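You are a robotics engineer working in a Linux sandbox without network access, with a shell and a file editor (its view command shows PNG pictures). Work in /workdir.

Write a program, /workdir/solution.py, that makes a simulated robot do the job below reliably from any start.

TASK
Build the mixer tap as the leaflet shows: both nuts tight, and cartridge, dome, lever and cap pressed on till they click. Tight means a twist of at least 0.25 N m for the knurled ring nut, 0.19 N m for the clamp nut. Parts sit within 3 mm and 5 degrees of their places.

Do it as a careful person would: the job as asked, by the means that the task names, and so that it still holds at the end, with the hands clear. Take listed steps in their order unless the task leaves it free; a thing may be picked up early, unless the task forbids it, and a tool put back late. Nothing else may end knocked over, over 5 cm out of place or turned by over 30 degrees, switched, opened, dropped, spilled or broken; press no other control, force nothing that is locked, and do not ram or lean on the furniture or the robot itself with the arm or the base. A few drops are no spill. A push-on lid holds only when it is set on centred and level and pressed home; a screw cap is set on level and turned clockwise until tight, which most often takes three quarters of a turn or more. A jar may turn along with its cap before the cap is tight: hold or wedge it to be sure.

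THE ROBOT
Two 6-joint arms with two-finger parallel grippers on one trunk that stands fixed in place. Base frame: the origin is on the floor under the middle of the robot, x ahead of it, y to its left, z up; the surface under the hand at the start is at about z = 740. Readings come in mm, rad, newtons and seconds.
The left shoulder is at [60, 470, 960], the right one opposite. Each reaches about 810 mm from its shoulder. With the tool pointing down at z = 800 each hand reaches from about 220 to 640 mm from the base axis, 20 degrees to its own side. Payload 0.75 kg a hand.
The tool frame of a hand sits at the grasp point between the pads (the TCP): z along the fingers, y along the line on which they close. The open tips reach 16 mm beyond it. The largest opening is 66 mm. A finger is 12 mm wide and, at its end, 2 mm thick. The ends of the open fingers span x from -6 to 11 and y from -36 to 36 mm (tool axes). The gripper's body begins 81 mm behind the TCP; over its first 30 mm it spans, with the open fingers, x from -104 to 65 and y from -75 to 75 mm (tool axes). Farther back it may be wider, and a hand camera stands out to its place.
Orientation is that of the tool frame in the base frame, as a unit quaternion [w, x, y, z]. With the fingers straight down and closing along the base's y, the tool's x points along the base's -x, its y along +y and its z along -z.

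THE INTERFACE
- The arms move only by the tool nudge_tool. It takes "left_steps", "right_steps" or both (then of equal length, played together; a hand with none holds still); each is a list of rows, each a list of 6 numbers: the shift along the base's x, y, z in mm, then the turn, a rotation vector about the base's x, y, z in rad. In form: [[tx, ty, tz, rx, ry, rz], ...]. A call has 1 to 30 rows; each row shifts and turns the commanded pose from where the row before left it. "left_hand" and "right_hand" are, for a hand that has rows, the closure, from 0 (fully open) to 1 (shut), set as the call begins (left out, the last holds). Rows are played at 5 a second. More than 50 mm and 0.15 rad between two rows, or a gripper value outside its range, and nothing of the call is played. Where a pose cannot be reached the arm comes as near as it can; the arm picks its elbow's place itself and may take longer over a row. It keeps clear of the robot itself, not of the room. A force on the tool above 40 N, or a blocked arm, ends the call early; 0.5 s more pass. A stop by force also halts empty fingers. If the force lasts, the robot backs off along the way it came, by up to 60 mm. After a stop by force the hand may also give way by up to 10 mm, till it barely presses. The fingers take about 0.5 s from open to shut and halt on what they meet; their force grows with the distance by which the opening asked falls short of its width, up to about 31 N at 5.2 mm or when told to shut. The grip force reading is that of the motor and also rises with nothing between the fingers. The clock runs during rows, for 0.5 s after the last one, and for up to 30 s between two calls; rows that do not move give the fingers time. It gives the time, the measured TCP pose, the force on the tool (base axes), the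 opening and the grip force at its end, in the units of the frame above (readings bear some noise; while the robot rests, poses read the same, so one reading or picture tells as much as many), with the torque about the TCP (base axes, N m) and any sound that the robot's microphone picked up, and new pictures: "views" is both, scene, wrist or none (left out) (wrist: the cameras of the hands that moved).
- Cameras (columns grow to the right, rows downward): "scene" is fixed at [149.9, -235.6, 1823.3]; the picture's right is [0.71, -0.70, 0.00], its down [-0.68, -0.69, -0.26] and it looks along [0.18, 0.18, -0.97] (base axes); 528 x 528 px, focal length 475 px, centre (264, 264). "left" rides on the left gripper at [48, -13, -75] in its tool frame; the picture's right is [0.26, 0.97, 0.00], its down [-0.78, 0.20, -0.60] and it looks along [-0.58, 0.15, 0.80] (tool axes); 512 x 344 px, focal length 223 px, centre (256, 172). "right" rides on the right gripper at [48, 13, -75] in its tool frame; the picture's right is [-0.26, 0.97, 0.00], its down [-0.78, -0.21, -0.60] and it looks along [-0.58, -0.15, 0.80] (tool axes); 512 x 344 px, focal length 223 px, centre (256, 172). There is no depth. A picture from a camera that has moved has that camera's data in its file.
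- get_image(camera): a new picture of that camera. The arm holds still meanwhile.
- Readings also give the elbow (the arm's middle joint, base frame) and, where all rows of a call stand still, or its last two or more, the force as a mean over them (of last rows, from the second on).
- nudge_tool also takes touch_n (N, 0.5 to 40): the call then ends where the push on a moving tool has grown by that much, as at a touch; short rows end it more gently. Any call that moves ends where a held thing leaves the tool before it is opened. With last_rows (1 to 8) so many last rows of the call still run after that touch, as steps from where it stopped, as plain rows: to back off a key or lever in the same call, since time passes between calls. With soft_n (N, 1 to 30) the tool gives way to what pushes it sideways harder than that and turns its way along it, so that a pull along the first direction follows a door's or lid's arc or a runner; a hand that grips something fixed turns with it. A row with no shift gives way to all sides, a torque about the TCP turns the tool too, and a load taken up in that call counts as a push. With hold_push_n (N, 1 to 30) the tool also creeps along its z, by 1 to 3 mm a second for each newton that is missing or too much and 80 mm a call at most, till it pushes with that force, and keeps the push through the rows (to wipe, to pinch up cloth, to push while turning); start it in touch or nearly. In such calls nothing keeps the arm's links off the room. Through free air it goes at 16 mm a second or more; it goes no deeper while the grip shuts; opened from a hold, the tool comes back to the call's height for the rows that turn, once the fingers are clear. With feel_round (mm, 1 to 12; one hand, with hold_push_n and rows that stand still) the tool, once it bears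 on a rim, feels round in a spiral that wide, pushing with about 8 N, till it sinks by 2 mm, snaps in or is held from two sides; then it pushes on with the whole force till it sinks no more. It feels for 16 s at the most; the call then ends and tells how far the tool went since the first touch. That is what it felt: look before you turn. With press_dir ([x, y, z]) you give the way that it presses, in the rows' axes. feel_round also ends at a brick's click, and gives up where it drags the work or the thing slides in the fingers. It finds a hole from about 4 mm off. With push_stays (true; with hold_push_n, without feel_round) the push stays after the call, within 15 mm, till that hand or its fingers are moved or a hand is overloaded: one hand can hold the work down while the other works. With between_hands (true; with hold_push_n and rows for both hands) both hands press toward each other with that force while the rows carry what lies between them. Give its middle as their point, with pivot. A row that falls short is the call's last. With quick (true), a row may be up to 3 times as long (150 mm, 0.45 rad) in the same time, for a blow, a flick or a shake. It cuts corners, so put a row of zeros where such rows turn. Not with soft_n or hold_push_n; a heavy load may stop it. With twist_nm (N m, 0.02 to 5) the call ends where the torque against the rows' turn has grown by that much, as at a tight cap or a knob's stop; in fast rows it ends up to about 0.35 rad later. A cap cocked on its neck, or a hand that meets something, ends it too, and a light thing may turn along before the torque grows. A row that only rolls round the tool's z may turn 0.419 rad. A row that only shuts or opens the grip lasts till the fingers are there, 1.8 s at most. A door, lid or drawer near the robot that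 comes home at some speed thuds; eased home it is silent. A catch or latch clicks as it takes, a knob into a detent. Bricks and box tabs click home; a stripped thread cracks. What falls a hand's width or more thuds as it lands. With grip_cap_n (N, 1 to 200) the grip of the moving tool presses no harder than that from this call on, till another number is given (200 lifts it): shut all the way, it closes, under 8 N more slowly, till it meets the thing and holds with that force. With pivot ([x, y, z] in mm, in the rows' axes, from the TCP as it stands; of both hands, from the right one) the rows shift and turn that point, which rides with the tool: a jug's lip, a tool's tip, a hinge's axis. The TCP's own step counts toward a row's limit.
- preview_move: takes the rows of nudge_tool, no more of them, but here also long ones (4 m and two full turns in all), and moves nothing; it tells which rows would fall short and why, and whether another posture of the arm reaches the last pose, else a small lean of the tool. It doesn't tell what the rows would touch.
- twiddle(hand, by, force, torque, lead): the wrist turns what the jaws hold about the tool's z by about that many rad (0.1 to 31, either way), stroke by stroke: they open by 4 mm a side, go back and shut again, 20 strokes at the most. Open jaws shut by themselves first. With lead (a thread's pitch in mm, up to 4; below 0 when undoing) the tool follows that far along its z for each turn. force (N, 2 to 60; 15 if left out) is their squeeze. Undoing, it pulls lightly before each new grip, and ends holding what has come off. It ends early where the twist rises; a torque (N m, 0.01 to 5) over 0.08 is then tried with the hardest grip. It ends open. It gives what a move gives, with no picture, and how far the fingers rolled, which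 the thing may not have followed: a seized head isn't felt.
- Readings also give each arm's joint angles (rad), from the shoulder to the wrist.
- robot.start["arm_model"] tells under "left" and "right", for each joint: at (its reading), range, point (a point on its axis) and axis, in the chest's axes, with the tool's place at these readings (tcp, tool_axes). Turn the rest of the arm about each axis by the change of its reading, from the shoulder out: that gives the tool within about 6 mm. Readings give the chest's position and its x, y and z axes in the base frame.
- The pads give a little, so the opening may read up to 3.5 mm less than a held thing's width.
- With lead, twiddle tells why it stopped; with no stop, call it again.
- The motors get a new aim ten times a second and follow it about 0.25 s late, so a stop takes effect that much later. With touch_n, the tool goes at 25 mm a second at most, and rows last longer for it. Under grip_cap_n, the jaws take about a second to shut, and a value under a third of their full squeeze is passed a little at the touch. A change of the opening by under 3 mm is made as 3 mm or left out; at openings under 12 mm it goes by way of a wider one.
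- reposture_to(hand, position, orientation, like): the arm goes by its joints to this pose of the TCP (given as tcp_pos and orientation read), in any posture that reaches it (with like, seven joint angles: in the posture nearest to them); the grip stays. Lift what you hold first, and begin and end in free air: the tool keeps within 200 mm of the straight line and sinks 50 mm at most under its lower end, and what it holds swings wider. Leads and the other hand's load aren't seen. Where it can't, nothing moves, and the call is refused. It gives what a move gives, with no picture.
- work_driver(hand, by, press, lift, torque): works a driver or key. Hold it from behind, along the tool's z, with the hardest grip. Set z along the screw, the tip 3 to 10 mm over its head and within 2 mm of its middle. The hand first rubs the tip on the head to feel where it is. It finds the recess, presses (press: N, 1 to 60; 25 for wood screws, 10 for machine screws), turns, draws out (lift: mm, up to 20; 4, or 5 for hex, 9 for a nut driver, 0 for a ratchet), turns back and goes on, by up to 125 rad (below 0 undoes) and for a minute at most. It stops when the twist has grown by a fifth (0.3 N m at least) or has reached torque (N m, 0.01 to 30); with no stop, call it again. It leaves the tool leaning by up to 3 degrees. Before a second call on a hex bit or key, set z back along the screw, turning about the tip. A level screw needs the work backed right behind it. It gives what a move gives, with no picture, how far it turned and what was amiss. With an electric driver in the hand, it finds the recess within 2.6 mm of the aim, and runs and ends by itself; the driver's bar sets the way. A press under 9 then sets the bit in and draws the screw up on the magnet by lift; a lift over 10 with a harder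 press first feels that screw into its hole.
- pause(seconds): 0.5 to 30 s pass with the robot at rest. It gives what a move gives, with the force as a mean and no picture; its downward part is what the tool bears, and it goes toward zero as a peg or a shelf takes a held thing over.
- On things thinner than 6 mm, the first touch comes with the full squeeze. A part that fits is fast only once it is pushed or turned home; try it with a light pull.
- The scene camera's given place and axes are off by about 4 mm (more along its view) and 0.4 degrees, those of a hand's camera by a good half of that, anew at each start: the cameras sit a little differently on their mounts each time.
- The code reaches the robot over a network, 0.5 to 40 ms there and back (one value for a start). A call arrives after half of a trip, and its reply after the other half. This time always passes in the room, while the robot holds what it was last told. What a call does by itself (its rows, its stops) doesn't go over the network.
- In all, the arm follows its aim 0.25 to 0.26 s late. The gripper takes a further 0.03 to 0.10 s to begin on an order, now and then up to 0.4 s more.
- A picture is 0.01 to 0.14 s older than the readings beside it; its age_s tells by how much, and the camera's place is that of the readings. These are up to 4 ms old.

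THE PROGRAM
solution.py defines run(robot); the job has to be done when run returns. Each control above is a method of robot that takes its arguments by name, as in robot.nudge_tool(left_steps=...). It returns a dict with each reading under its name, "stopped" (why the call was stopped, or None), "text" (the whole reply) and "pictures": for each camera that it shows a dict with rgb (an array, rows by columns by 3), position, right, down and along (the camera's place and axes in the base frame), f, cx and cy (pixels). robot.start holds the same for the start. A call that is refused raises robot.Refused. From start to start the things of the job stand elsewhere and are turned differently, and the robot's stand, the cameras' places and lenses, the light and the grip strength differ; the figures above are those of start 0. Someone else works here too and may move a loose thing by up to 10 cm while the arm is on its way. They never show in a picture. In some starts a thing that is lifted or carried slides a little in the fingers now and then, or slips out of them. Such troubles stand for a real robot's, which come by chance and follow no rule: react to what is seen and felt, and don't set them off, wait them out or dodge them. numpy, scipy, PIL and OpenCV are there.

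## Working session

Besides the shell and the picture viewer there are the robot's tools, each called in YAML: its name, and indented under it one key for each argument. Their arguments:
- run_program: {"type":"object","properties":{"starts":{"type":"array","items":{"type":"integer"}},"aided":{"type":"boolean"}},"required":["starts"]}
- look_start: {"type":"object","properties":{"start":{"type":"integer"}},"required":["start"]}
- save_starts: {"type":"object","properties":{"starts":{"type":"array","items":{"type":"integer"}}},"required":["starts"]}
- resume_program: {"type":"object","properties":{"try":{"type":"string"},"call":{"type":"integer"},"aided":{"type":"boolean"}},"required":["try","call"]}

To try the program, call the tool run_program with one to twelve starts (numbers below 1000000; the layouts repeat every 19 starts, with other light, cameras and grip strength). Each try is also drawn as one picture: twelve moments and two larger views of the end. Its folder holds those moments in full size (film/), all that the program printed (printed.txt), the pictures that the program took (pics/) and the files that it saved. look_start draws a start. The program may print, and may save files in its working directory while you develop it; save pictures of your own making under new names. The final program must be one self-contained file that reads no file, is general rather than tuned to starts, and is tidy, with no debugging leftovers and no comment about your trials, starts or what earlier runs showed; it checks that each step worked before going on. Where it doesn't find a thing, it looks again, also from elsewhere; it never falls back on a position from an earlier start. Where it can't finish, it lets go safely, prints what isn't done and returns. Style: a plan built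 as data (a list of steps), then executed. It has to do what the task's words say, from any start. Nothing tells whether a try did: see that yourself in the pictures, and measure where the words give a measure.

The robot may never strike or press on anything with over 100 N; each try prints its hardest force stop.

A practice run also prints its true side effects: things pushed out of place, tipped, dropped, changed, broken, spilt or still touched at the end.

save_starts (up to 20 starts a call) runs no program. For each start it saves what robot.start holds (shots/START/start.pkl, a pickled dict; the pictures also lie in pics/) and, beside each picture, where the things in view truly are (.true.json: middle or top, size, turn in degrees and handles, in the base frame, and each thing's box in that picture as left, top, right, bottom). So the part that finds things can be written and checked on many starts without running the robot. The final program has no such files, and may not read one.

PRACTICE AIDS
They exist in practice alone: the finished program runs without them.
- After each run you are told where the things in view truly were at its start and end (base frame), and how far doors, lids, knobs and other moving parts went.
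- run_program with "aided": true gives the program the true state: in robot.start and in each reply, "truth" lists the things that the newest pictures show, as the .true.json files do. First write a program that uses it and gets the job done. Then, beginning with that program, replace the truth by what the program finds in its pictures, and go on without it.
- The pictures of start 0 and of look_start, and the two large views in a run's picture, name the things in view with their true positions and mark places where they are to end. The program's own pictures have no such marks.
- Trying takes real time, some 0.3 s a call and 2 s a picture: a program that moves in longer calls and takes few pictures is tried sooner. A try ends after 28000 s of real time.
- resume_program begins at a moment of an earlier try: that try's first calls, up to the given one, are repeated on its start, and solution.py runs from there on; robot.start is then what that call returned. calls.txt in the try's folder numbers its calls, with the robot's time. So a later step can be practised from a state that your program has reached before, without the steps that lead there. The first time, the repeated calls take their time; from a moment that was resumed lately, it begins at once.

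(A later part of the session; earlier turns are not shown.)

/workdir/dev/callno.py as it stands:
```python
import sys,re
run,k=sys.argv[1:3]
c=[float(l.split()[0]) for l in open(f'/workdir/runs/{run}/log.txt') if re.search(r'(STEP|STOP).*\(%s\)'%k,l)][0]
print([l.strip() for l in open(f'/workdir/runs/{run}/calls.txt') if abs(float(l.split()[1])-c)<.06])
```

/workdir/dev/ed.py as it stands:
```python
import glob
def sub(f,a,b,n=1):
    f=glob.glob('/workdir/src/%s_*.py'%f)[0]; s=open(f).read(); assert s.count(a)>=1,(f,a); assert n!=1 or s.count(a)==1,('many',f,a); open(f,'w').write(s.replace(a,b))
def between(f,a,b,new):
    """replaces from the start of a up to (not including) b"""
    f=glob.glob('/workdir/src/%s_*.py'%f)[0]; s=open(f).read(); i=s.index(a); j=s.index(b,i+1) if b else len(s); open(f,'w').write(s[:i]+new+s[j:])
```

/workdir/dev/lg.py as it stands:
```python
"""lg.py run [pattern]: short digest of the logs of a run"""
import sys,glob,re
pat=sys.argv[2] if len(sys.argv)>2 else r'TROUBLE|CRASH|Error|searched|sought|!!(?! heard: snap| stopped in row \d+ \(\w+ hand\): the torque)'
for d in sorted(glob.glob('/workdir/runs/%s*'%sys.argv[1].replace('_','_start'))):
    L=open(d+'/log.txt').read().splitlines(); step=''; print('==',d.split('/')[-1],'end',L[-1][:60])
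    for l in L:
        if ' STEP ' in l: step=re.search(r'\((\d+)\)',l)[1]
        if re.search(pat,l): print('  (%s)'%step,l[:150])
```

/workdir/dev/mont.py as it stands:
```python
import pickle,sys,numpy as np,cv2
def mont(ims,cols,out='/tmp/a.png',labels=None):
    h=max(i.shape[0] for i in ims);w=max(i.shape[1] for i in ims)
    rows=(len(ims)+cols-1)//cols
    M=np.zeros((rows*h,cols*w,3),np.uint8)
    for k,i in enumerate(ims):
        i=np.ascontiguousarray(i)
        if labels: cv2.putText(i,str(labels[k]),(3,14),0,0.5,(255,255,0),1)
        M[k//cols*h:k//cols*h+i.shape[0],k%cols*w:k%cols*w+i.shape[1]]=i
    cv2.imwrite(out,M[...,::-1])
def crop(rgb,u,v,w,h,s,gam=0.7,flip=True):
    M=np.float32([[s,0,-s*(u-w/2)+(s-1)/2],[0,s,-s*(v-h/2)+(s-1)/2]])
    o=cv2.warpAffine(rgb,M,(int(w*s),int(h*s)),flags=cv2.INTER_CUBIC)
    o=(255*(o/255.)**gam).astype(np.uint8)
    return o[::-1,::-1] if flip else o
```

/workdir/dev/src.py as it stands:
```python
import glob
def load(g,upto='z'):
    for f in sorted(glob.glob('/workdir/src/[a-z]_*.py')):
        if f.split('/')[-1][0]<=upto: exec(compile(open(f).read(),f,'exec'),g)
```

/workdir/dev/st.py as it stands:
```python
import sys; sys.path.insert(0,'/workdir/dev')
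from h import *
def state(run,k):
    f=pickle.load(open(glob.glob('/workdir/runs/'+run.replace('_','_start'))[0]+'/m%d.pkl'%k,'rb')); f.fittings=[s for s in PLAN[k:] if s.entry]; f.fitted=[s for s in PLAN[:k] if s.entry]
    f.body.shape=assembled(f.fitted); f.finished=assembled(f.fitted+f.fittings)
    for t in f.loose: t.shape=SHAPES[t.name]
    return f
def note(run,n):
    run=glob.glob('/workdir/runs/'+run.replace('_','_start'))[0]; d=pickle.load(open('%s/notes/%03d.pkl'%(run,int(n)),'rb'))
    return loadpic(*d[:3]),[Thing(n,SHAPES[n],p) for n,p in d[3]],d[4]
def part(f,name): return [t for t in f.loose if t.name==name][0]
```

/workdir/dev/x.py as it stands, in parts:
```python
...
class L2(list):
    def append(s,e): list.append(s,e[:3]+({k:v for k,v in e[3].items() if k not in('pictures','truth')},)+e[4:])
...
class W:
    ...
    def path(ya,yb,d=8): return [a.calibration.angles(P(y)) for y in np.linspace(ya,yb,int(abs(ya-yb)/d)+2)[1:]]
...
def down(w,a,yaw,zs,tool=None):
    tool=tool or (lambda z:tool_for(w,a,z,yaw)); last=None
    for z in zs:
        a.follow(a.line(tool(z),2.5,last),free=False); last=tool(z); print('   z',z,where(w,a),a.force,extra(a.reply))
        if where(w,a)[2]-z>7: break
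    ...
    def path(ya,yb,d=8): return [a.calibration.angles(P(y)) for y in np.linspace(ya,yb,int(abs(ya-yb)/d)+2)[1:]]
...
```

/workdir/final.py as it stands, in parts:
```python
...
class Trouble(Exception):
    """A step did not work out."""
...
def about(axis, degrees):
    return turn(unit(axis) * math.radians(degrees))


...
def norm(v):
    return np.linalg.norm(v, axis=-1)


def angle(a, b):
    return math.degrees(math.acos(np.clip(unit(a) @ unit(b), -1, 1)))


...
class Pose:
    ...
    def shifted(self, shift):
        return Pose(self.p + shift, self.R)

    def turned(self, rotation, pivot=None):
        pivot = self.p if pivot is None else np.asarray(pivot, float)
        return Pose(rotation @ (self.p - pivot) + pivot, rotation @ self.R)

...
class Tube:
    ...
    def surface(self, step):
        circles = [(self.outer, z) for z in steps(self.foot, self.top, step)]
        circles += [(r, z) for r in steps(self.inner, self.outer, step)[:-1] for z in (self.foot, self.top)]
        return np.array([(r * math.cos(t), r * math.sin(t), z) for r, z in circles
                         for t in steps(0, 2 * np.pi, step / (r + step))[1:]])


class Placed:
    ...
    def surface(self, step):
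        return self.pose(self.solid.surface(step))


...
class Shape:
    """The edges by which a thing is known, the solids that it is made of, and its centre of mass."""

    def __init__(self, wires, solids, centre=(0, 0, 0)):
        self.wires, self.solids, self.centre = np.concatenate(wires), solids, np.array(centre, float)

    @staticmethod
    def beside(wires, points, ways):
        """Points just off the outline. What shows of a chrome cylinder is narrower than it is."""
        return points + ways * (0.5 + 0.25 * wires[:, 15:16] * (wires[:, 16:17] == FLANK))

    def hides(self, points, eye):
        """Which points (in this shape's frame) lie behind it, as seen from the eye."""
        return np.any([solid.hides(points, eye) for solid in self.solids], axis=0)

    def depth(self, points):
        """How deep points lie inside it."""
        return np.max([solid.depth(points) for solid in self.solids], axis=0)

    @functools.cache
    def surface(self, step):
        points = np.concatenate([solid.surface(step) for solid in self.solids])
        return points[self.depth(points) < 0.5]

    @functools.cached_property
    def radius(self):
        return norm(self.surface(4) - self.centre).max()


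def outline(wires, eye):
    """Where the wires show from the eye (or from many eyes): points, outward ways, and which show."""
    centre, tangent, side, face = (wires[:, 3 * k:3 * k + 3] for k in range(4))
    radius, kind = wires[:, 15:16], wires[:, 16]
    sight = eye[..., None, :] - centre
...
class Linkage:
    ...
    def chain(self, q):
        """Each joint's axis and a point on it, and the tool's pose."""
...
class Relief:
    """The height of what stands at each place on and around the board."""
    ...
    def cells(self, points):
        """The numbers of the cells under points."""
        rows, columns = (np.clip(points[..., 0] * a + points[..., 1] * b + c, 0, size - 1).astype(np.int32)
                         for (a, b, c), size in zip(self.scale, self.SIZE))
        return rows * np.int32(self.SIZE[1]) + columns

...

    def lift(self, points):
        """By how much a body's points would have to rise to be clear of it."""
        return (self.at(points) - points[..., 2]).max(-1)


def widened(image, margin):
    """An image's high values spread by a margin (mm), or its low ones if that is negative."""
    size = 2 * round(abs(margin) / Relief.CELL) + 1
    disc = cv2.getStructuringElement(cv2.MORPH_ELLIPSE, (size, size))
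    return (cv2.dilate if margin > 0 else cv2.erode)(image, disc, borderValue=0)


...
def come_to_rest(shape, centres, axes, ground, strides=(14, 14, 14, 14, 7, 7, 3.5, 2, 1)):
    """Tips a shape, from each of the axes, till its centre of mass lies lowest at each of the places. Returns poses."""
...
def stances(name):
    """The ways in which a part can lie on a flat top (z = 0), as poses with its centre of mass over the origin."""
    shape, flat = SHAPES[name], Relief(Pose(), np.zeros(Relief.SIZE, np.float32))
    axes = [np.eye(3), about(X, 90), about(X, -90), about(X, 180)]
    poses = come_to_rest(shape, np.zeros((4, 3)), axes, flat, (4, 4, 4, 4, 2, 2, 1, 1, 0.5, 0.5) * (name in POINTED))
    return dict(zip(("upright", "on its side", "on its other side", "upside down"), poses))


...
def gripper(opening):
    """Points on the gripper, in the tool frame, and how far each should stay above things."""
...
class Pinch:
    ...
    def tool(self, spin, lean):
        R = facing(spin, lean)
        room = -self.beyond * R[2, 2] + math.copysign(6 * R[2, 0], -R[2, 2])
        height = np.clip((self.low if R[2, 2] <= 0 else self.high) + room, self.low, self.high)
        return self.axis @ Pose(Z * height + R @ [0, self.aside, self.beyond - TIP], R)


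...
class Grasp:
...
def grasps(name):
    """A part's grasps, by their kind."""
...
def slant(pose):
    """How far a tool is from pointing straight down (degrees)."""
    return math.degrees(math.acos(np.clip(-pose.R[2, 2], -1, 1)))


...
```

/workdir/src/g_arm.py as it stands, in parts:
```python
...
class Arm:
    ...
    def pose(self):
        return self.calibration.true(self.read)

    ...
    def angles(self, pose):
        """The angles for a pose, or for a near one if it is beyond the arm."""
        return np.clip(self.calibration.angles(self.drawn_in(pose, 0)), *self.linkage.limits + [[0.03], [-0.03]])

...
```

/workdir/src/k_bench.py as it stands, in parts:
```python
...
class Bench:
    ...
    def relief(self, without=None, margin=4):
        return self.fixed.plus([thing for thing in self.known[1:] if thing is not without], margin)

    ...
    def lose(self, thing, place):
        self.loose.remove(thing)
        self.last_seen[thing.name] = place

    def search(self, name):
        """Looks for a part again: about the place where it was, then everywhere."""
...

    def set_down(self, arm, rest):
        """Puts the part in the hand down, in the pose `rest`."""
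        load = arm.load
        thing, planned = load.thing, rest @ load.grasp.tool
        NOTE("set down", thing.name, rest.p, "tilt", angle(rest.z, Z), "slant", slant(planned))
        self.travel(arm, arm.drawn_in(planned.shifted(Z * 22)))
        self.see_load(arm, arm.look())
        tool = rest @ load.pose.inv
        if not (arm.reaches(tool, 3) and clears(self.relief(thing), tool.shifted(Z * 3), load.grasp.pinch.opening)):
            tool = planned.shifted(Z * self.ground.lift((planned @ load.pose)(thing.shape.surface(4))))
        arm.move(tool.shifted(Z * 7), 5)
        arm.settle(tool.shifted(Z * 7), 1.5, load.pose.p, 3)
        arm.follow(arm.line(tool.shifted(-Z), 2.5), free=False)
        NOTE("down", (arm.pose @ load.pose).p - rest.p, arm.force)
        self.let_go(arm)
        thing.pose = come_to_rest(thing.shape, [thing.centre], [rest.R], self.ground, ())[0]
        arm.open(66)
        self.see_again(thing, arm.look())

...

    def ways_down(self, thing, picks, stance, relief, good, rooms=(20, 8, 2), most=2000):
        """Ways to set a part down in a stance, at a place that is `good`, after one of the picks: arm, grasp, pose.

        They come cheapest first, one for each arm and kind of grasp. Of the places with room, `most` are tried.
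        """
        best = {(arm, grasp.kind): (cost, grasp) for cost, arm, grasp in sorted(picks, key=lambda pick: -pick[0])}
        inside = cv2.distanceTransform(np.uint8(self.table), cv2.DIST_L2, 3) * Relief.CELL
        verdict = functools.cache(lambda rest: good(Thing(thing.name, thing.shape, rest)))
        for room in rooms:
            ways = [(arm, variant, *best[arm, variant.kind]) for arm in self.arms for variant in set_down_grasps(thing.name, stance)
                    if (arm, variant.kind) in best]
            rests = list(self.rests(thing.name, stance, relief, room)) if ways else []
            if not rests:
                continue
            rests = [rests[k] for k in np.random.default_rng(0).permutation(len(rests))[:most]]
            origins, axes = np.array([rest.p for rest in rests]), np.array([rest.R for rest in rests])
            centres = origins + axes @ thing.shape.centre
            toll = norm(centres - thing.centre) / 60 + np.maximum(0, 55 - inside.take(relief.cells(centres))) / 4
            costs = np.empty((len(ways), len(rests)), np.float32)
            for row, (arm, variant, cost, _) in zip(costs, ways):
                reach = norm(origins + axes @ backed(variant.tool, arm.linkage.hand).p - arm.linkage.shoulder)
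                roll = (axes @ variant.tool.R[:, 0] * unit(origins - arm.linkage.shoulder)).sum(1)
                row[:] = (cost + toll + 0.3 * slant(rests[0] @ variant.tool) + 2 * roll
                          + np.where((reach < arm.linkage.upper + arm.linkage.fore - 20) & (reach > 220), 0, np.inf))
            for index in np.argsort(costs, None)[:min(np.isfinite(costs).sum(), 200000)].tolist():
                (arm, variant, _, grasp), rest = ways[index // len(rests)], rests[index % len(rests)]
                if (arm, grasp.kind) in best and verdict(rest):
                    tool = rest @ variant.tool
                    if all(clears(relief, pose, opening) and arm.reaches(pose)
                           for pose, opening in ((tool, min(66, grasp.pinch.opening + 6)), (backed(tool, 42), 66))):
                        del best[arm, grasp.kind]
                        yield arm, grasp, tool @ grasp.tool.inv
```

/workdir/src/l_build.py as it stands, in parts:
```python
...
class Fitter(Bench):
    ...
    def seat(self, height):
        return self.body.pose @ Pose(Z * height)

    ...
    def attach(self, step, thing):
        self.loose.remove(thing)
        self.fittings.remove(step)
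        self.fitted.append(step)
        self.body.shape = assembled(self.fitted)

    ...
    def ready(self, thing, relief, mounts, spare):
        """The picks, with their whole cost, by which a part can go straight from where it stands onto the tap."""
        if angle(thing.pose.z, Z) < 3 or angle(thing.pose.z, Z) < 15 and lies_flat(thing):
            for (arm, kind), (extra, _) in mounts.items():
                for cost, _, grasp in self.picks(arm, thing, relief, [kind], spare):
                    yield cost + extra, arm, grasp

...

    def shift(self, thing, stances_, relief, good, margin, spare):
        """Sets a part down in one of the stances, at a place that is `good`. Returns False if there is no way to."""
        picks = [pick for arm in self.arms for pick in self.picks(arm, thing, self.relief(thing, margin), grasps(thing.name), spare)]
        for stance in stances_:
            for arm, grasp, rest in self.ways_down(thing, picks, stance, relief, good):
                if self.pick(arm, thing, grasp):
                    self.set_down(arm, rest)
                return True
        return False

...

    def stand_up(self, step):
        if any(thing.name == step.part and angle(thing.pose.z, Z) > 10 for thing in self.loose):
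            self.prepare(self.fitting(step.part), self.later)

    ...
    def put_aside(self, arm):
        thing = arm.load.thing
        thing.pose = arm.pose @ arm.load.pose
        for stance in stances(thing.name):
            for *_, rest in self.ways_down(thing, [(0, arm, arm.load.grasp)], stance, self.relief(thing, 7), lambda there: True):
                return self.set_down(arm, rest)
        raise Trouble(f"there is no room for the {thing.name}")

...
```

```bash
cd /workdir; cat > /tmp/w/e2.py <<'E'
import sys; sys.path.insert(0,'/workdir/dev')
from ed import *
between('l','    def shift(self, thing, stances_','    def stand_up(self, step):','''    def shifts(self, thing, stances_, relief, good, margin, spare):
        """Ways to set a part down in one of the stances, at a place that is `good`: part, arm, grasp, pose."""
        picks = [pick for arm in self.arms for pick in self.picks(arm, thing, self.relief(thing, margin), grasps(thing.name), spare)]
        return ((thing, *way) for stance in stances_ for way in self.ways_down(thing, picks, stance, relief, good))

    def first_shifts(self, thing, relief, good):
        """Ways to begin a series of shifts that brings a part to a `good` place, those of the shortest series first."""
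        every = [(0, arm, variants[0]) for arm in self.arms for variants in grasps(thing.name).values()]
        tilt, stances_ = angle(thing.pose.z, Z), ["upright"]
        for _ in range(3):
            useful = {(arm, grasp.kind) for stance in stances_
                      for arm, grasp, _ in self.ways_down(thing, every, stance, relief, good, rooms=[6], most=250)}
            stances_ = list(stances(thing.name))[:1 if tilt < 15 else 4 if tilt > 120 else 2 + (thing.name in POINTED)]

            def good(there, useful=useful):
                return any(any(self.picks(arm, there, relief, [kind], 18)) for arm, kind in useful)

            for _, margin, spare in self.DEMANDS[1:]:
                yield from self.shifts(thing, stances_, relief, good, margin, spare)

    def moves(self, step, things, around):
        """What could be done next for a step, best first: part, arm, grasp, and where to set it down (None: it is ready)."""
        options = self.mounts(step)
        least = max(17, min(cost for cost, _ in options.values()))
        for caution in (5, 0):
            reliefs = {thing: around(thing, 7 - caution).widened(caution) for thing in things}
            for slack, margin, spare in self.DEMANDS:
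                mounts = {key: option for key, option in options.items() if option[0] < least + slack}
                picks = [(*pick, thing) for thing in things for pick in self.ready(thing, around(thing, margin), mounts, spare)]
                yield from ((thing, arm, grasp, None) for _, arm, grasp, thing in sorted(picks, key=lambda pick: pick[0]))
                aims = {thing: lambda there, relief=relief: any(self.ready(there, relief, mounts, 18)) for thing, relief in reliefs.items()}
                for thing in things:
                    yield from self.shifts(thing, ["upright"], reliefs[thing], aims[thing], margin, spare)
            for thing in things:
                yield from self.first_shifts(thing, reliefs[thing], aims[thing])

    def prepare(self, step, around):
        """Shifts a part till it is ready to be fitted, given the relief `around` it. Returns the pick: arm, part, grasp."""
        for _ in range(8):
            things = [thing for thing in self.loose if thing.name == step.part] or [self.search(step.part)]
            if not (move := next(self.moves(step, things, around), None)):
                self.lose(things[0], things[0].centre)
                raise Trouble(f"there is no way to take hold of the {step.part}")
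            thing, arm, grasp, rest = move
            if rest is None:
                return arm, thing, grasp
            if self.pick(arm, thing, grasp):
                self.set_down(arm, rest)
        raise Trouble(f"the {step.part} could not be set ready")

''')
sub('h','''    def lift(self, points):''','''    def widened(self, margin):
        return Relief(self.board, widened(self.heights, margin))

    def lift(self, points):''')
sub('k','''            toll = norm(centres - thing.centre) / 60 + np.maximum(0, 55 - inside.take(relief.cells(centres))) / 4
''','''            toll = norm(centres - thing.centre) / 60 + np.maximum(0, 55 - inside.take(relief.cells(centres))) / 4
            toll += 9 * ((norm(centres - thing.centre) < 10) & (axes[:, :, 2] @ thing.pose.z > 0.99))
''')
E
python3 /tmp/w/e2.py; cat > dev/k9.py <<'E'
"""offline: mounts and first move for each fitting, from a saved state; set-downs are noisy.  k9.py run k [seed] [last]"""
import sys; sys.path.insert(0,'/workdir/dev')
from h import *
run,k=sys.argv[1:3]; k=int(k); rng=np.random.default_rng(int(sys.argv[3]) if len(sys.argv)>3 else 0); last=int(sys.argv[4]) if len(sys.argv)>4 else 99
from st import state; f=state(run,k)
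def pick(arm,thing,grasp): f._p=(arm,thing,grasp); return True
def set_down(arm,rest):
    a,t,g=f._p; print('   shift',t.name,a.hand,g.kind,t.centre,'->',rest.p,'t%d'%angle(rest.z,Z),'slant %d'%slant(rest@g.tool)); t.pose=rest; t.pose=rest.turned(about(Z,rng.normal()*1),t.centre).shifted(rng.normal(size=3)*[2.5,2.5,0])
f.pick=pick; f.set_down=set_down
for s in PLAN[k:last]:
    t0=time.time()
    try:
        if s.action in (Fitter.stand_up,Fitter.make_room): s.action(f,s)
        elif s.entry:
            a,t,g=f.prepare(s,f.relief); m=f.mounts(s)[a,g.kind][1]
            print(s.part,a.hand,g.kind,'roll %d'%np.degrees(a.calibration.angles(f.seat(s.entry)@m.tool)[5]),'%.1fs'%(time.time()-t0)); f.attach(s,t)
    except Trouble as e: print('TROUBLE',e)
E
cd /tmp/w; export OMP_NUM_THREADS=1 OPENBLAS_NUM_THREADS=1; (for s in 0 1 2; do python3 /workdir/dev/k9.py 035_38 6 $s 7; done > o1.txt &  for r in 035_44 035_49; do python3 /workdir/dev/k9.py $r 2 0; done > o2.txt; wait); cat o1.txt o2.txt
```

```text
   shift spout right (1, -90, 90) [ 583.9 -276.7  763. ] -> [ 623.6 -318.7  768.1] t90 slant 4
   shift spout right (1, 90, 225) [ 590.  -257.4  763.1] -> [ 590.5 -207.5  743.3] t6 slant 45
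spout right (0, -5, 270) roll 137 4.2s
   shift spout right (1, -90, 90) [ 583.9 -276.7  763. ] -> [ 623.6 -318.7  768.1] t90 slant 4
   shift spout right (1, 90, 270) [ 592.4 -258.2  763.1] -> [ 611.5 -294.7  768.1] t90 slant 4
   shift spout right (0, -35, 90) [ 579.3 -236.4  763.1] -> [ 578.4 -171.6  743.3] t6 slant 36
spout right (0, -5, 255) roll 152 6.7s
   shift spout right (1, -90, 90) [ 583.9 -276.7  763. ] -> [ 623.6 -318.7  768.1] t90 slant 4
   shift spout right (1, 90, 270) [ 589.  -260.1  763.1] -> [ 611.5 -294.7  768.1] t90 slant 4
   shift spout right (0, -35, 90) [ 581.1 -235.9  763.1] -> [ 578.4 -171.6  743.3] t6 slant 36
spout right (0, -5, 255) roll 152 6.8s
base seal right (0, -20, 0) roll -128 0.5s
base ring right (0, -15, 0) roll -131 0.6s
   shift slide ring left (0, 0, 0) [510.9 155.2 766.5] -> [309.7 114.5 740. ] t0 slant 0
slide ring right (0, 20, 0) roll -1 1.9s
   shift spout right (1, -90, 0) [ 550.8 -245.   787.7] -> [ 596.4 -429.5  743.3] t6 slant 1
spout right (0, 15, 60) roll -18 2.0s
   shift slide ring left (0, 0, 0) [410.7 155.4 766.6] -> [309.7 114.5 740. ] t0 slant 0
slide ring right (0, 20, 0) roll -1 1.6s
   shift ring nut left (0, 0, 0) [407.2 263.6 761.9] -> [309.7 114.5 740. ] t0 slant 0
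ring nut right (0, 20, 0) roll -1 1.6s
cartridge right (0, -15, 0) roll 161 0.7s
   shift clamp nut left (0, 0, 0) [555.8 235.1 768.9] -> [297.7 114.5 740. ] t0 slant 0
clamp nut right (0, 20, 0) roll -1 1.4s
limiter ring right (0, -15, 0) roll 161 0.6s
dome right (0, 15, 0) roll -1 0.6s
   shift lever right (0, -20, 45) [ 329.5 -242.4  758.5] -> [ 425.1 -271.5  756. ] t0 slant 20
lever right (0, -15, 210) roll -164 1.6s
   shift cap right (0, 55, 0) [ 408.7 -404.   754. ] -> [ 441.  -365.7  756. ] t0 slant 54
cap right (0, 15, 0) roll -1 1.4s
   shift base seal right (0, 20, 0) [410.8  72.6 765.3] -> [ 633.3 -339.2  740. ] t0 slant 19
base seal right (0, 10, 0) roll 0 1.4s
   shift base ring left (0, 5, 0) [510.9  73.2 761.5] -> [309.9  69.2 740. ] t0 slant 4
base ring right (0, 10, 0) roll -2 1.3s
   shift slide ring left (0, 0, 0) [511.2 158.  766.6] -> [309.9 105.2 740. ] t0 slant 0
slide ring right (0, 15, 0) roll -2 1.5s
   shift limiter ring right (0, 0, 0) [379.  -67.5 760.1] -> [ 381.6 -146.9  756. ] t0 slant 0
   shift spout right (1, 90, 175) [ 553.3 -297.6  780.3] -> [ 620.8 -342.7  743.3] t6 slant 4
spout right (0, 15, 75) roll -36 1.2s
   shift slide ring left (0, 0, 0) [410.9 158.2 766.7] -> [309.9 105.2 740. ] t0 slant 0
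slide ring right (0, 15, 0) roll -2 1.5s
   shift ring nut left (0, -30, 0) [411.5 293.1 759.4] -> [309.9 105.2 740. ] t0 slant 30
ring nut right (0, 15, 0) roll -2 1.4s
cartridge right (0, -15, 0) roll 143 0.7s
   shift clamp nut left (0, 0, 0) [536.7 233.9 768.9] -> [297.9 129.2 740. ] t0 slant 0
clamp nut right (0, 20, 0) roll -2 1.5s
limiter ring right (0, -15, 0) roll 143 0.6s
dome right (0, -15, 0) roll 143 0.8s
   shift lever right (0, -20, 45) [ 346.8 -200.5  765.9] -> [ 425.4 -220.8  756. ] t0 slant 20
lever right (0, -15, 195) roll -149 1.8s
cap right (0, -15, 0) roll 143 0.8s
```

```bash
cd /workdir; python3 - <<'E'
import sys; sys.path.insert(0,'/workdir/dev')
from ed import *
sub('k','rooms=(20, 8, 2)','rooms=(14, 4, 0)')
sub('l','rooms=[6]','rooms=[2]')
E
cd /tmp/w; export OMP_NUM_THREADS=1 OPENBLAS_NUM_THREADS=1; (for s in 0 1 2; do python3 /workdir/dev/k9.py 035_38 6 $s 7; done > o1.txt &  for r in 035_49 035_40; do python3 /workdir/dev/k9.py $r 2 0 7; done > o2.txt; wait); cat o1.txt o2.txt; cut -c1-170 /workdir/runs/035_start40/log.txt | sed -n '/make room/,/fit the upper/p' | grep -v " at \| lower " | cut -c1-150;  cut -c1-170 /workdir/runs/035_start40/log.txt | sed -n '/point the spout/,/set the cartridge/p;/set the cap/,$p' | cut -c1-130
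```

```text
   shift spout right (1, -90, 90) [ 583.9 -276.7  763. ] -> [ 623.6 -318.7  768.1] t90 slant 4
   shift spout right (1, 90, 225) [ 590.  -257.4  763.1] -> [ 590.5 -207.5  743.3] t6 slant 45
spout right (0, -5, 270) roll 137 4.4s
   shift spout right (1, -90, 90) [ 583.9 -276.7  763. ] -> [ 623.6 -318.7  768.1] t90 slant 4
   shift spout right (1, 90, 270) [ 592.4 -258.2  763.1] -> [ 623.5 -306.7  768.1] t90 slant 4
   shift spout right (1, 90, 270) [ 591.4 -248.4  763.1] -> [ 623.6 -318.7  768.1] t90 slant 4
   shift spout right (1, 90, 270) [ 591.  -259.   763.1] -> [ 623.5 -306.7  768.1] t90 slant 4
   shift spout right (1, 90, 230) [ 589.8 -248.2  763.1] -> [ 630.5 -403.3  743.3] t6 slant 50
spout right (0, 5, 90) roll -42 15.7s
   shift spout right (1, -90, 90) [ 583.9 -276.7  763. ] -> [ 623.6 -318.7  768.1] t90 slant 4
   shift spout right (1, 90, 270) [ 589.  -260.1  763.1] -> [ 623.5 -306.7  768.1] t90 slant 4
   shift spout right (1, 90, 270) [ 593.1 -247.8  763.1] -> [ 623.6 -318.7  768.1] t90 slant 4
   shift spout right (1, 90, 225) [ 588.9 -256.6  763.1] -> [ 590.5 -207.5  743.3] t6 slant 45
spout right (0, -5, 270) roll 137 10.0s
   shift base seal left (0, 0, 0) [410.8  72.6 765.3] -> [297.8  -2.8 740. ] t0 slant 0
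base seal right (0, 10, 0) roll 0 1.4s
   shift base ring left (0, 5, 0) [510.9  73.2 761.5] -> [297.8  -2.8 740. ] t0 slant 4
base ring right (0, -10, 0) roll 144 1.4s
   shift slide ring left (0, 0, 0) [511.2 158.  766.6] -> [297.9 117.2 740. ] t0 slant 0
slide ring right (0, 15, 0) roll -2 1.5s
   shift limiter ring right (0, 0, 0) [379.  -67.5 760.1] -> [ 393.5 -158.9  756. ] t0 slant 0
   shift spout right (1, -90, 355) [ 553.3 -297.6  780.3] -> [ 649.2 -376.7  743.3] t6 slant 4
spout right (0, 15, 75) roll -36 1.4s
base seal right (0, 5, 0) roll -1 0.7s
   shift base ring left (0, 15, 0) [516.7  18.2 761.3] -> [303.8  15.  740. ] t0 slant 15
base ring right (0, 5, 0) roll -4 1.3s
   shift slide ring left (0, 0, 0) [517.3 103.  766.6] -> [316.2  99.  740. ] t0 slant 0
slide ring right (0, -20, 0) roll 92 1.4s
   shift limiter ring right (0, -45, 0) [ 355.  -181.   754.9] -> [ 386.9 -189.4  756. ] t0 slant 44
   shift spout right (1, -90, 95) [ 626.1 -289.8  763. ] -> [ 282.  -177.1  768.1] t90 slant 7
   shift spout right (1, -90, 80) [ 314.1 -240.1  763.1] -> [ 659.  -370.4  768.1] t90 slant 10
   shift spout right (0, -35, 90) [ 625.5 -309.5  763.1] -> [ 313.5 -396.5  743.3] t6 slant 36
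spout right (0, 10, 90) roll -51 30.3s
374.7 STEP make room for the spout (5) cpu 59 calls 192
374.7 pick right limiter ring (0 -45 0) [355.0 -181.0 754.9] tilt 50.30 slant 5.50 
380.1 see limiter ring 0.80 [-0.1 0.2 0.5] [-0.1 1.1 -0.3] #19 T[355.0 -174.0 755.0] t50 y-113
389.1 set down limiter ring [314.9 -189.0 740.0] tilt 0.00 slant 45.00 
394.6 load limiter ring 30.40 0.65 [0.3 -0.1 -0.5] [0.1 1.1 0.6] #20 T[311.0 -185.0 764.0] t2 y147
397.7 down [1.3 0.9 0.7] [-3.0 -2.7 8.0] 
404.0 see limiter ring 0.57 [0.1 0.6 0.0] [0.0 0.0 0.0] #21 T[316.0 -182.0 744.0] t0 y147
404.0 STEP fit the spout (6) cpu 60 calls 209
404.0 pick right spout (1 -90 95) [626.1 -289.8 763.0] tilt 90.21 slant 7.17 
431.6 see spout 0.47 [0.8 5.8 0.0] [-0.0 -0.0 -0.3] #22 T[620.0 -309.0 761.0] t90 y80
441.8 set down spout [281.6 -261.1 768.1] tilt 90.21 slant 7.15 
450.3 load spout 21.10 0.68 [-0.5 -0.1 -3.1] [0.3 -0.2 -0.0] #23 T[314.0 -346.0 784.0] t89 y81
453.2 down [-0.4 -1.0 0.6] [-6.8 -4.8 11.8] 
459.6 see spout 0.52 [0.7 -1.4 -0.0] [0.0 0.0 -0.1] #24 T[314.0 -350.0 761.0] t90 y90
459.6 pick right spout (1 -90 90) [314.6 -323.4 763.1] tilt 90.21 slant 4.71 
463.7 see spout 0.49 [-0.3 -0.5 -0.0] [-0.0 -0.0 0.0] #25 T[314.0 -350.0 761.0] t90 y90
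473.1 set down spout [658.6 -466.4 768.1] tilt 90.21 slant 4.71 
481.9 load spout 21.40 0.56 [0.6 -0.5 -0.5] [0.1 -0.7 -0.6] #26 T[627.0 -365.0 782.0] t90 y-92
485.6 down [1.9 1.0 0.3] [-6.9 -1.1 0.8] 
492.9 see spout 0.42 [-1.7 0.3 -0.0] [-0.0 -0.0 -1.0] #27 T[631.0 -364.0 761.0] t90 y-91
492.9 pick right spout (0 -35 90) [627.6 -404.9 763.0] tilt 90.21 slant 55.34 
500.8 see spout 0.18 [0.3 0.1 0.0] [-0.0 0.0 1.5] #28 T[631.0 -364.0 761.0] t90 y-91
518.1 searched spout False (([629.1 -398.7 763.0] 90.22)) #29 spout [629.1 -398.7 763.0] t90 0.45
518.1 pick right spout (1 90 265) [629.1 -398.7 763.0] tilt 90.22 slant 6.59 
529.7 see spout 0.62 [-0.5 -0.3 -0.0] [-0.0 -0.0 0.8] #30 T[631.0 -364.0 761.0] t90 y-91
538.8 set down spout [658.6 -466.4 768.1] tilt 90.21 slant 6.57 
540.9 load spout 21.80 0.42 [-1.0 -0.2 2.1] [-0.1 -0.1 0.5] #31 T[626.0 -371.0 779.0] t89 y-98
543.8 down [0.9 -0.5 -0.2] [-3.1 -0.5 -0.6] 
550.4 see spout 0.58 [-1.7 1.0 -0.0] [-0.0 -0.0 -0.1] #32 T[629.0 -373.0 761.0] t90 y-90
550.4 pick right spout (0 -35 75) [625.5 -406.3 763.0] tilt 90.21 slant 55.85 
559.3 see spout 0.31 [-0.8 0.6 -0.0] [-0.0 0.0 1.6] #33 T[629.0 -373.0 761.0] t90 y-90
567.8 set down spout [313.1 -480.5 743.3] tilt 6.88 slant 34.62 
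577.2 load spout 55.00 0.74 [-2.2 -0.6 -0.1] [-0.4 -1.3 1.9] #34 T[321.0 -387.0 781.0] t9 y178
580.1 down [0.8 0.1 -0.2] [-5.0 -1.0 5.6] 
585.1 see spout 0.63 [0.6 0.7 -0.0] [-0.0 0.0 -0.3] #35 T[317.0 -384.0 762.0] t8 y179
585.1 pick right spout (0 10 90) [315.6 -416.2 768.9] tilt 6.88 slant 11.41 
588.8 see spout 0.62 [0.7 0.0 -0.0] [-0.0 0.0 -0.1] #36 T[317.0 -384.0 762.0] t8 y179
608.1 load spout 55.80 0.55 [-0.2 -0.1 -0.5] [0.8 0.1 1.0] #37 T[404.0 -100.0 928.0] t1 y-90
608.1 body 0.60 plate 32.41 [0.5 0.9 0.0] -0.49 #38 T[491.0 -99.0 820.0] t0 y-90
613.2 over right (0 10 90) 10.06 [-0.1 -0.3 133.9 -0.0 0.0] 
637.7 STEP fit the upper slide ring (7) cpu 92 calls 326
870.5 STEP point the spout to the front (9) cpu 107 calls 441
878.4 body 0.75 plate 125.83 [0.0 0.2 -0.0] -0.18 #55 T[491.0 -99.0 820.0] t0 y-90
878.4 on tap? spout 0.56 [-0.6 1.0 38.8] 0.14 1.86 #56 T[405.0 -101.0 823.0] t1 y-88
889.8 pointed 22.20 [-0.3 -0.4 -0.0] [-5.3 -8.7 1.2] 
901.8 body 0.74 plate 126.02 [-0.0 0.1 -0.0] -0.27 #57 T[491.0 -99.0 820.0] t0 y-90
901.8 on tap? spout 0.63 [-0.4 1.3 38.9] 0.24 0.48 #58 T[405.0 -99.0 823.0] t2 y-90
901.8 STEP tighten the ring nut (10) cpu 108 calls 458
910.5 body 0.76 plate 125.59 [-0.0 -0.2 -0.0] -0.22 #59 T[491.0 -99.0 820.0] t0 y-90
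913.8 body 0.72 plate 62.29 [0.5 0.6 -0.0] -0.36 #60 T[491.0 -99.0 820.0] t0 y-90
941.7 turn 384 slant 0.11 twist 0.00 0.07 [-12.0 -10.4 0.1] 
944.7 body 0.63 plate 37.00 [0.2 -0.2 -0.0] -0.33 #61 T[491.0 -99.0 820.0] t0 y-90
972.2 turn 672 slant 0.19 twist 0.01 0.03 [3.3 2.2 1.0] 
976.0 body 0.63 plate 37.00 [0.1 -0.1 -0.0] -0.28 #62 T[491.0 -99.0 820.0] t0 y-90
1001.4 turn 960 slant 0.19 twist 0.04 0.08 [9.3 8.9 7.6] 
1005.0 body 0.68 plate 36.00 [0.1 0.2 -0.0] -0.38 #63 T[491.0 -99.0 820.0] t0 y-90
1032.0    !! stopped in row 8 (right hand): the torque grew by the amount asked; the commanded pose is now the measured one 
1033.3 careful 1188 twist 0.45 0.41 [14.5 11.5 2.0] 
1034.7 careful 1194 twist 0.57 0.55 [15.9 12.7 2.2] 
1039.1 STEP set the cartridge in (11) cpu 110 calls 509
1497.2 STEP set the cap on (20) cpu 122 calls 744
1497.2 pick right cap (0 -10 0) [448.7 -440.8 762.0] tilt 0.00 slant 10.00 
1508.0 see cap 0.70 [1.2 1.0 -0.0] [0.0 0.0 -0.1] #91 T[451.0 -432.0 761.0] t0 y7
1518.3 at [-0.7 -0.0 -0.0] [3.6 1.1 -5.8] 
1528.2 load cap 23.00 0.48 [0.4 0.1 0.8] [0.0 -0.0 0.0] #92 T[492.0 -97.0 957.0] t0 y112
1528.2 body 0.66 plate 70.12 [0.5 0.4 -0.0] -0.33 #93 T[493.0 -98.0 820.0] t0 y-90
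1530.6 over right (0 -10 0) 9.70 [0.5 -0.4 186.3 0.3 -0.0] 
1532.1 lower [1.1 -0.6 180.1 0.3 -0.3] [10.6 9.6 2.6] 
1533.5 lower [1.9 -0.1 177.3 0.2 -0.5] [5.6 4.5 10.3] 
1535.0 press 8 [0.4 0.2 174.7 -0.0 0.1] [-9.0 -7.7 3.2] 
1536.5    !! heard: snap None 
1536.5 press 14 [0.2 0.0 173.6 -0.1 0.2] [-8.6 -8.2 9.4] 
1540.5 STEP click the cap home (21) cpu 124 calls 770
1540.5 STEP take the hands away (22) cpu 124 calls 770
```

```bash
cd /workdir; cat > /tmp/w/e3.py <<'E'
import sys; sys.path.insert(0,'/workdir/dev')
from ed import *
between('j','@functools.cache\ndef set_down_grasps',None,'''@functools.cache
def set_down_grasps(name, stance):
    """The grasps with which a part can be set down on a flat top, in a stance. The spout may be let go tipped: it rocks upright."""
    rest, usable = stances(name)[stance], []
    for tip in (0, 24, -24) if (name, stance) == ("spout", "upright") else (0,):
        tipped = rest.turned(about(X, tip), -28 * np.sign(tip) * Y)
        tipped = tipped.shifted(Z * (rest(SHAPES[name].surface(4))[:, 2].min() - tipped(SHAPES[name].surface(4))[:, 2].min()))
        for grasp in itertools.chain(*grasps(name).values()):
            tool, (points, margins) = tipped @ grasp.tool, gripper(grasp.pinch.opening)
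            level = abs(tool.R[2, 1]) < (0.8 if name in POINTED else 0.05)
            if level and slant(tool) < 56 and (tool(points)[:, 2] - margins).min() > 0 and (not tip or slant(rest @ grasp.tool) > 60):
                usable.append(Grasp(grasp.pinch, grasp.lean, rest.inv @ tool, grasp.kind))
    return usable
''')
sub('k','''    def set_down(self, arm, rest):
        """Puts the part in the hand down, in the pose `rest`."""
        load = arm.load
        thing, planned = load.thing, rest @ load.grasp.tool
''','''    def set_down(self, arm, planned, rest):
        """Puts the part in the hand down, with the tool about in its planned pose, so that it comes to lie in the pose `rest`."""
        load = arm.load
        thing, release = load.thing, planned @ load.grasp.tool.inv
''')
sub('k','tool = rest @ load.pose.inv\n','tool = release @ load.pose.inv\n')
sub('k','''(arm.pose @ load.pose).p - rest.p, arm.force)''','''(arm.pose @ load.pose).p - release.p, arm.force)''')
sub('k','''        thing.pose = come_to_rest(thing.shape, [thing.centre], [rest.R], self.ground, ())[0]
''','''        thing.pose = rest.shifted((thing.centre - release(thing.shape.centre)) * [1, 1, 0])
''')
sub('k','after one of the picks: arm, grasp, pose.','after one of the picks: arm, grasp, tool, pose.')
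sub('k','yield arm, grasp, tool @ grasp.tool.inv','yield arm, grasp, tool, rest')
sub('l','''at a place that is `good`: part, arm, grasp, pose."""''','''at a place that is `good`: part, arm, grasp, tool, pose."""''')
sub('l','for arm, grasp, _ in self.ways_down(thing, every','for arm, grasp, *_ in self.ways_down(thing, every')
sub('l','''part, arm, grasp, and where to set it down (None: it is ready)."""''','''part, arm, grasp and, unless it is ready, how to set it down."""''')
sub('l','((thing, arm, grasp, None) for','((thing, arm, grasp) for')
sub('l','''            thing, arm, grasp, rest = move
            if rest is None:
                return arm, thing, grasp
            if self.pick(arm, thing, grasp):
                self.set_down(arm, rest)''','''            thing, arm, grasp, *way_down = move
            if not way_down:
                return arm, thing, grasp
            if self.pick(arm, thing, grasp):
                self.set_down(arm, *way_down)''')
sub('l','''            for *_, rest in self.ways_down(thing, [(0, arm, arm.load.grasp)], stance, self.relief(thing, 7), lambda there: True):
                return self.set_down(arm, rest)''','''            for _, _, tool, rest in self.ways_down(thing, [(0, arm, arm.load.grasp)], stance, self.relief(thing, 7), lambda there: True):
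                return self.set_down(arm, tool, rest)''')
E
python3 /tmp/w/e3.py; sed -i 's/def set_down(arm,rest):/def set_down(arm,tool,rest):/; s/slant(rest@g.tool)/slant(tool)/' dev/k9.py
cd /tmp/w; export OMP_NUM_THREADS=1 OPENBLAS_NUM_THREADS=1; (for s in 0 1 2; do python3 /workdir/dev/k9.py 035_38 6 $s 7; done > o1.txt &  for r in 035_49 035_40; do python3 /workdir/dev/k9.py $r 5 0 7; done > o2.txt 2>&1; wait); cat o1.txt; tail -5 o2.txt; python3 /workdir/dev/callno.py 035_start38 6;  python3 /workdir/dev/callno.py 035_start40 6
```

```text
   shift spout right (1, -90, 90) [ 583.9 -276.7  763. ] -> [ 549.8 -228.9  768.1] t90 slant 4
   shift spout right (1, -90, 75) [ 566.1 -293.5  763.1] -> [ 595.1 -245.8  743.3] t6 slant 51
spout right (0, -5, 270) roll 137 4.3s
   shift spout right (1, -90, 90) [ 583.9 -276.7  763. ] -> [ 549.8 -228.9  768.1] t90 slant 4
   shift spout right (1, -90, 75) [ 568.5 -294.3  763.1] -> [ 595.1 -245.8  743.3] t6 slant 51
spout right (0, -5, 270) roll 137 4.3s
   shift spout right (1, -90, 90) [ 583.9 -276.7  763. ] -> [ 549.8 -228.9  768.1] t90 slant 4
   shift spout right (1, -90, 75) [ 565.2 -296.2  763.1] -> [ 595.1 -245.8  743.3] t6 slant 51
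spout right (0, -5, 270) roll 137 4.4s
FileNotFoundError: [Errno 2] No such file or directory: '/workdir/runs/035_start49/m5.pkl'
   shift limiter ring right (0, -45, 0) [ 355.  -181.   754.9] -> [ 386.9 -189.4  756. ] t0 slant 44
   shift spout right (1, -90, 95) [ 626.1 -289.8  763. ] -> [ 282.  -177.1  768.1] t90 slant 7
   shift spout right (1, -90, 70) [ 315.6 -233.8  763.1] -> [ 315.4 -173.5  743.3] t6 slant 46
spout right (0, -10, 270) roll 127 3.9s
['182 359.4 s nudge_tool']
['209 404.0 s nudge_tool']
```

```bash
cd /workdir
cat solution.py
```

```text
import sys; sys.path.insert(0,'/workdir/dev')
import h
def run(robot): h.fresh(robot)
```

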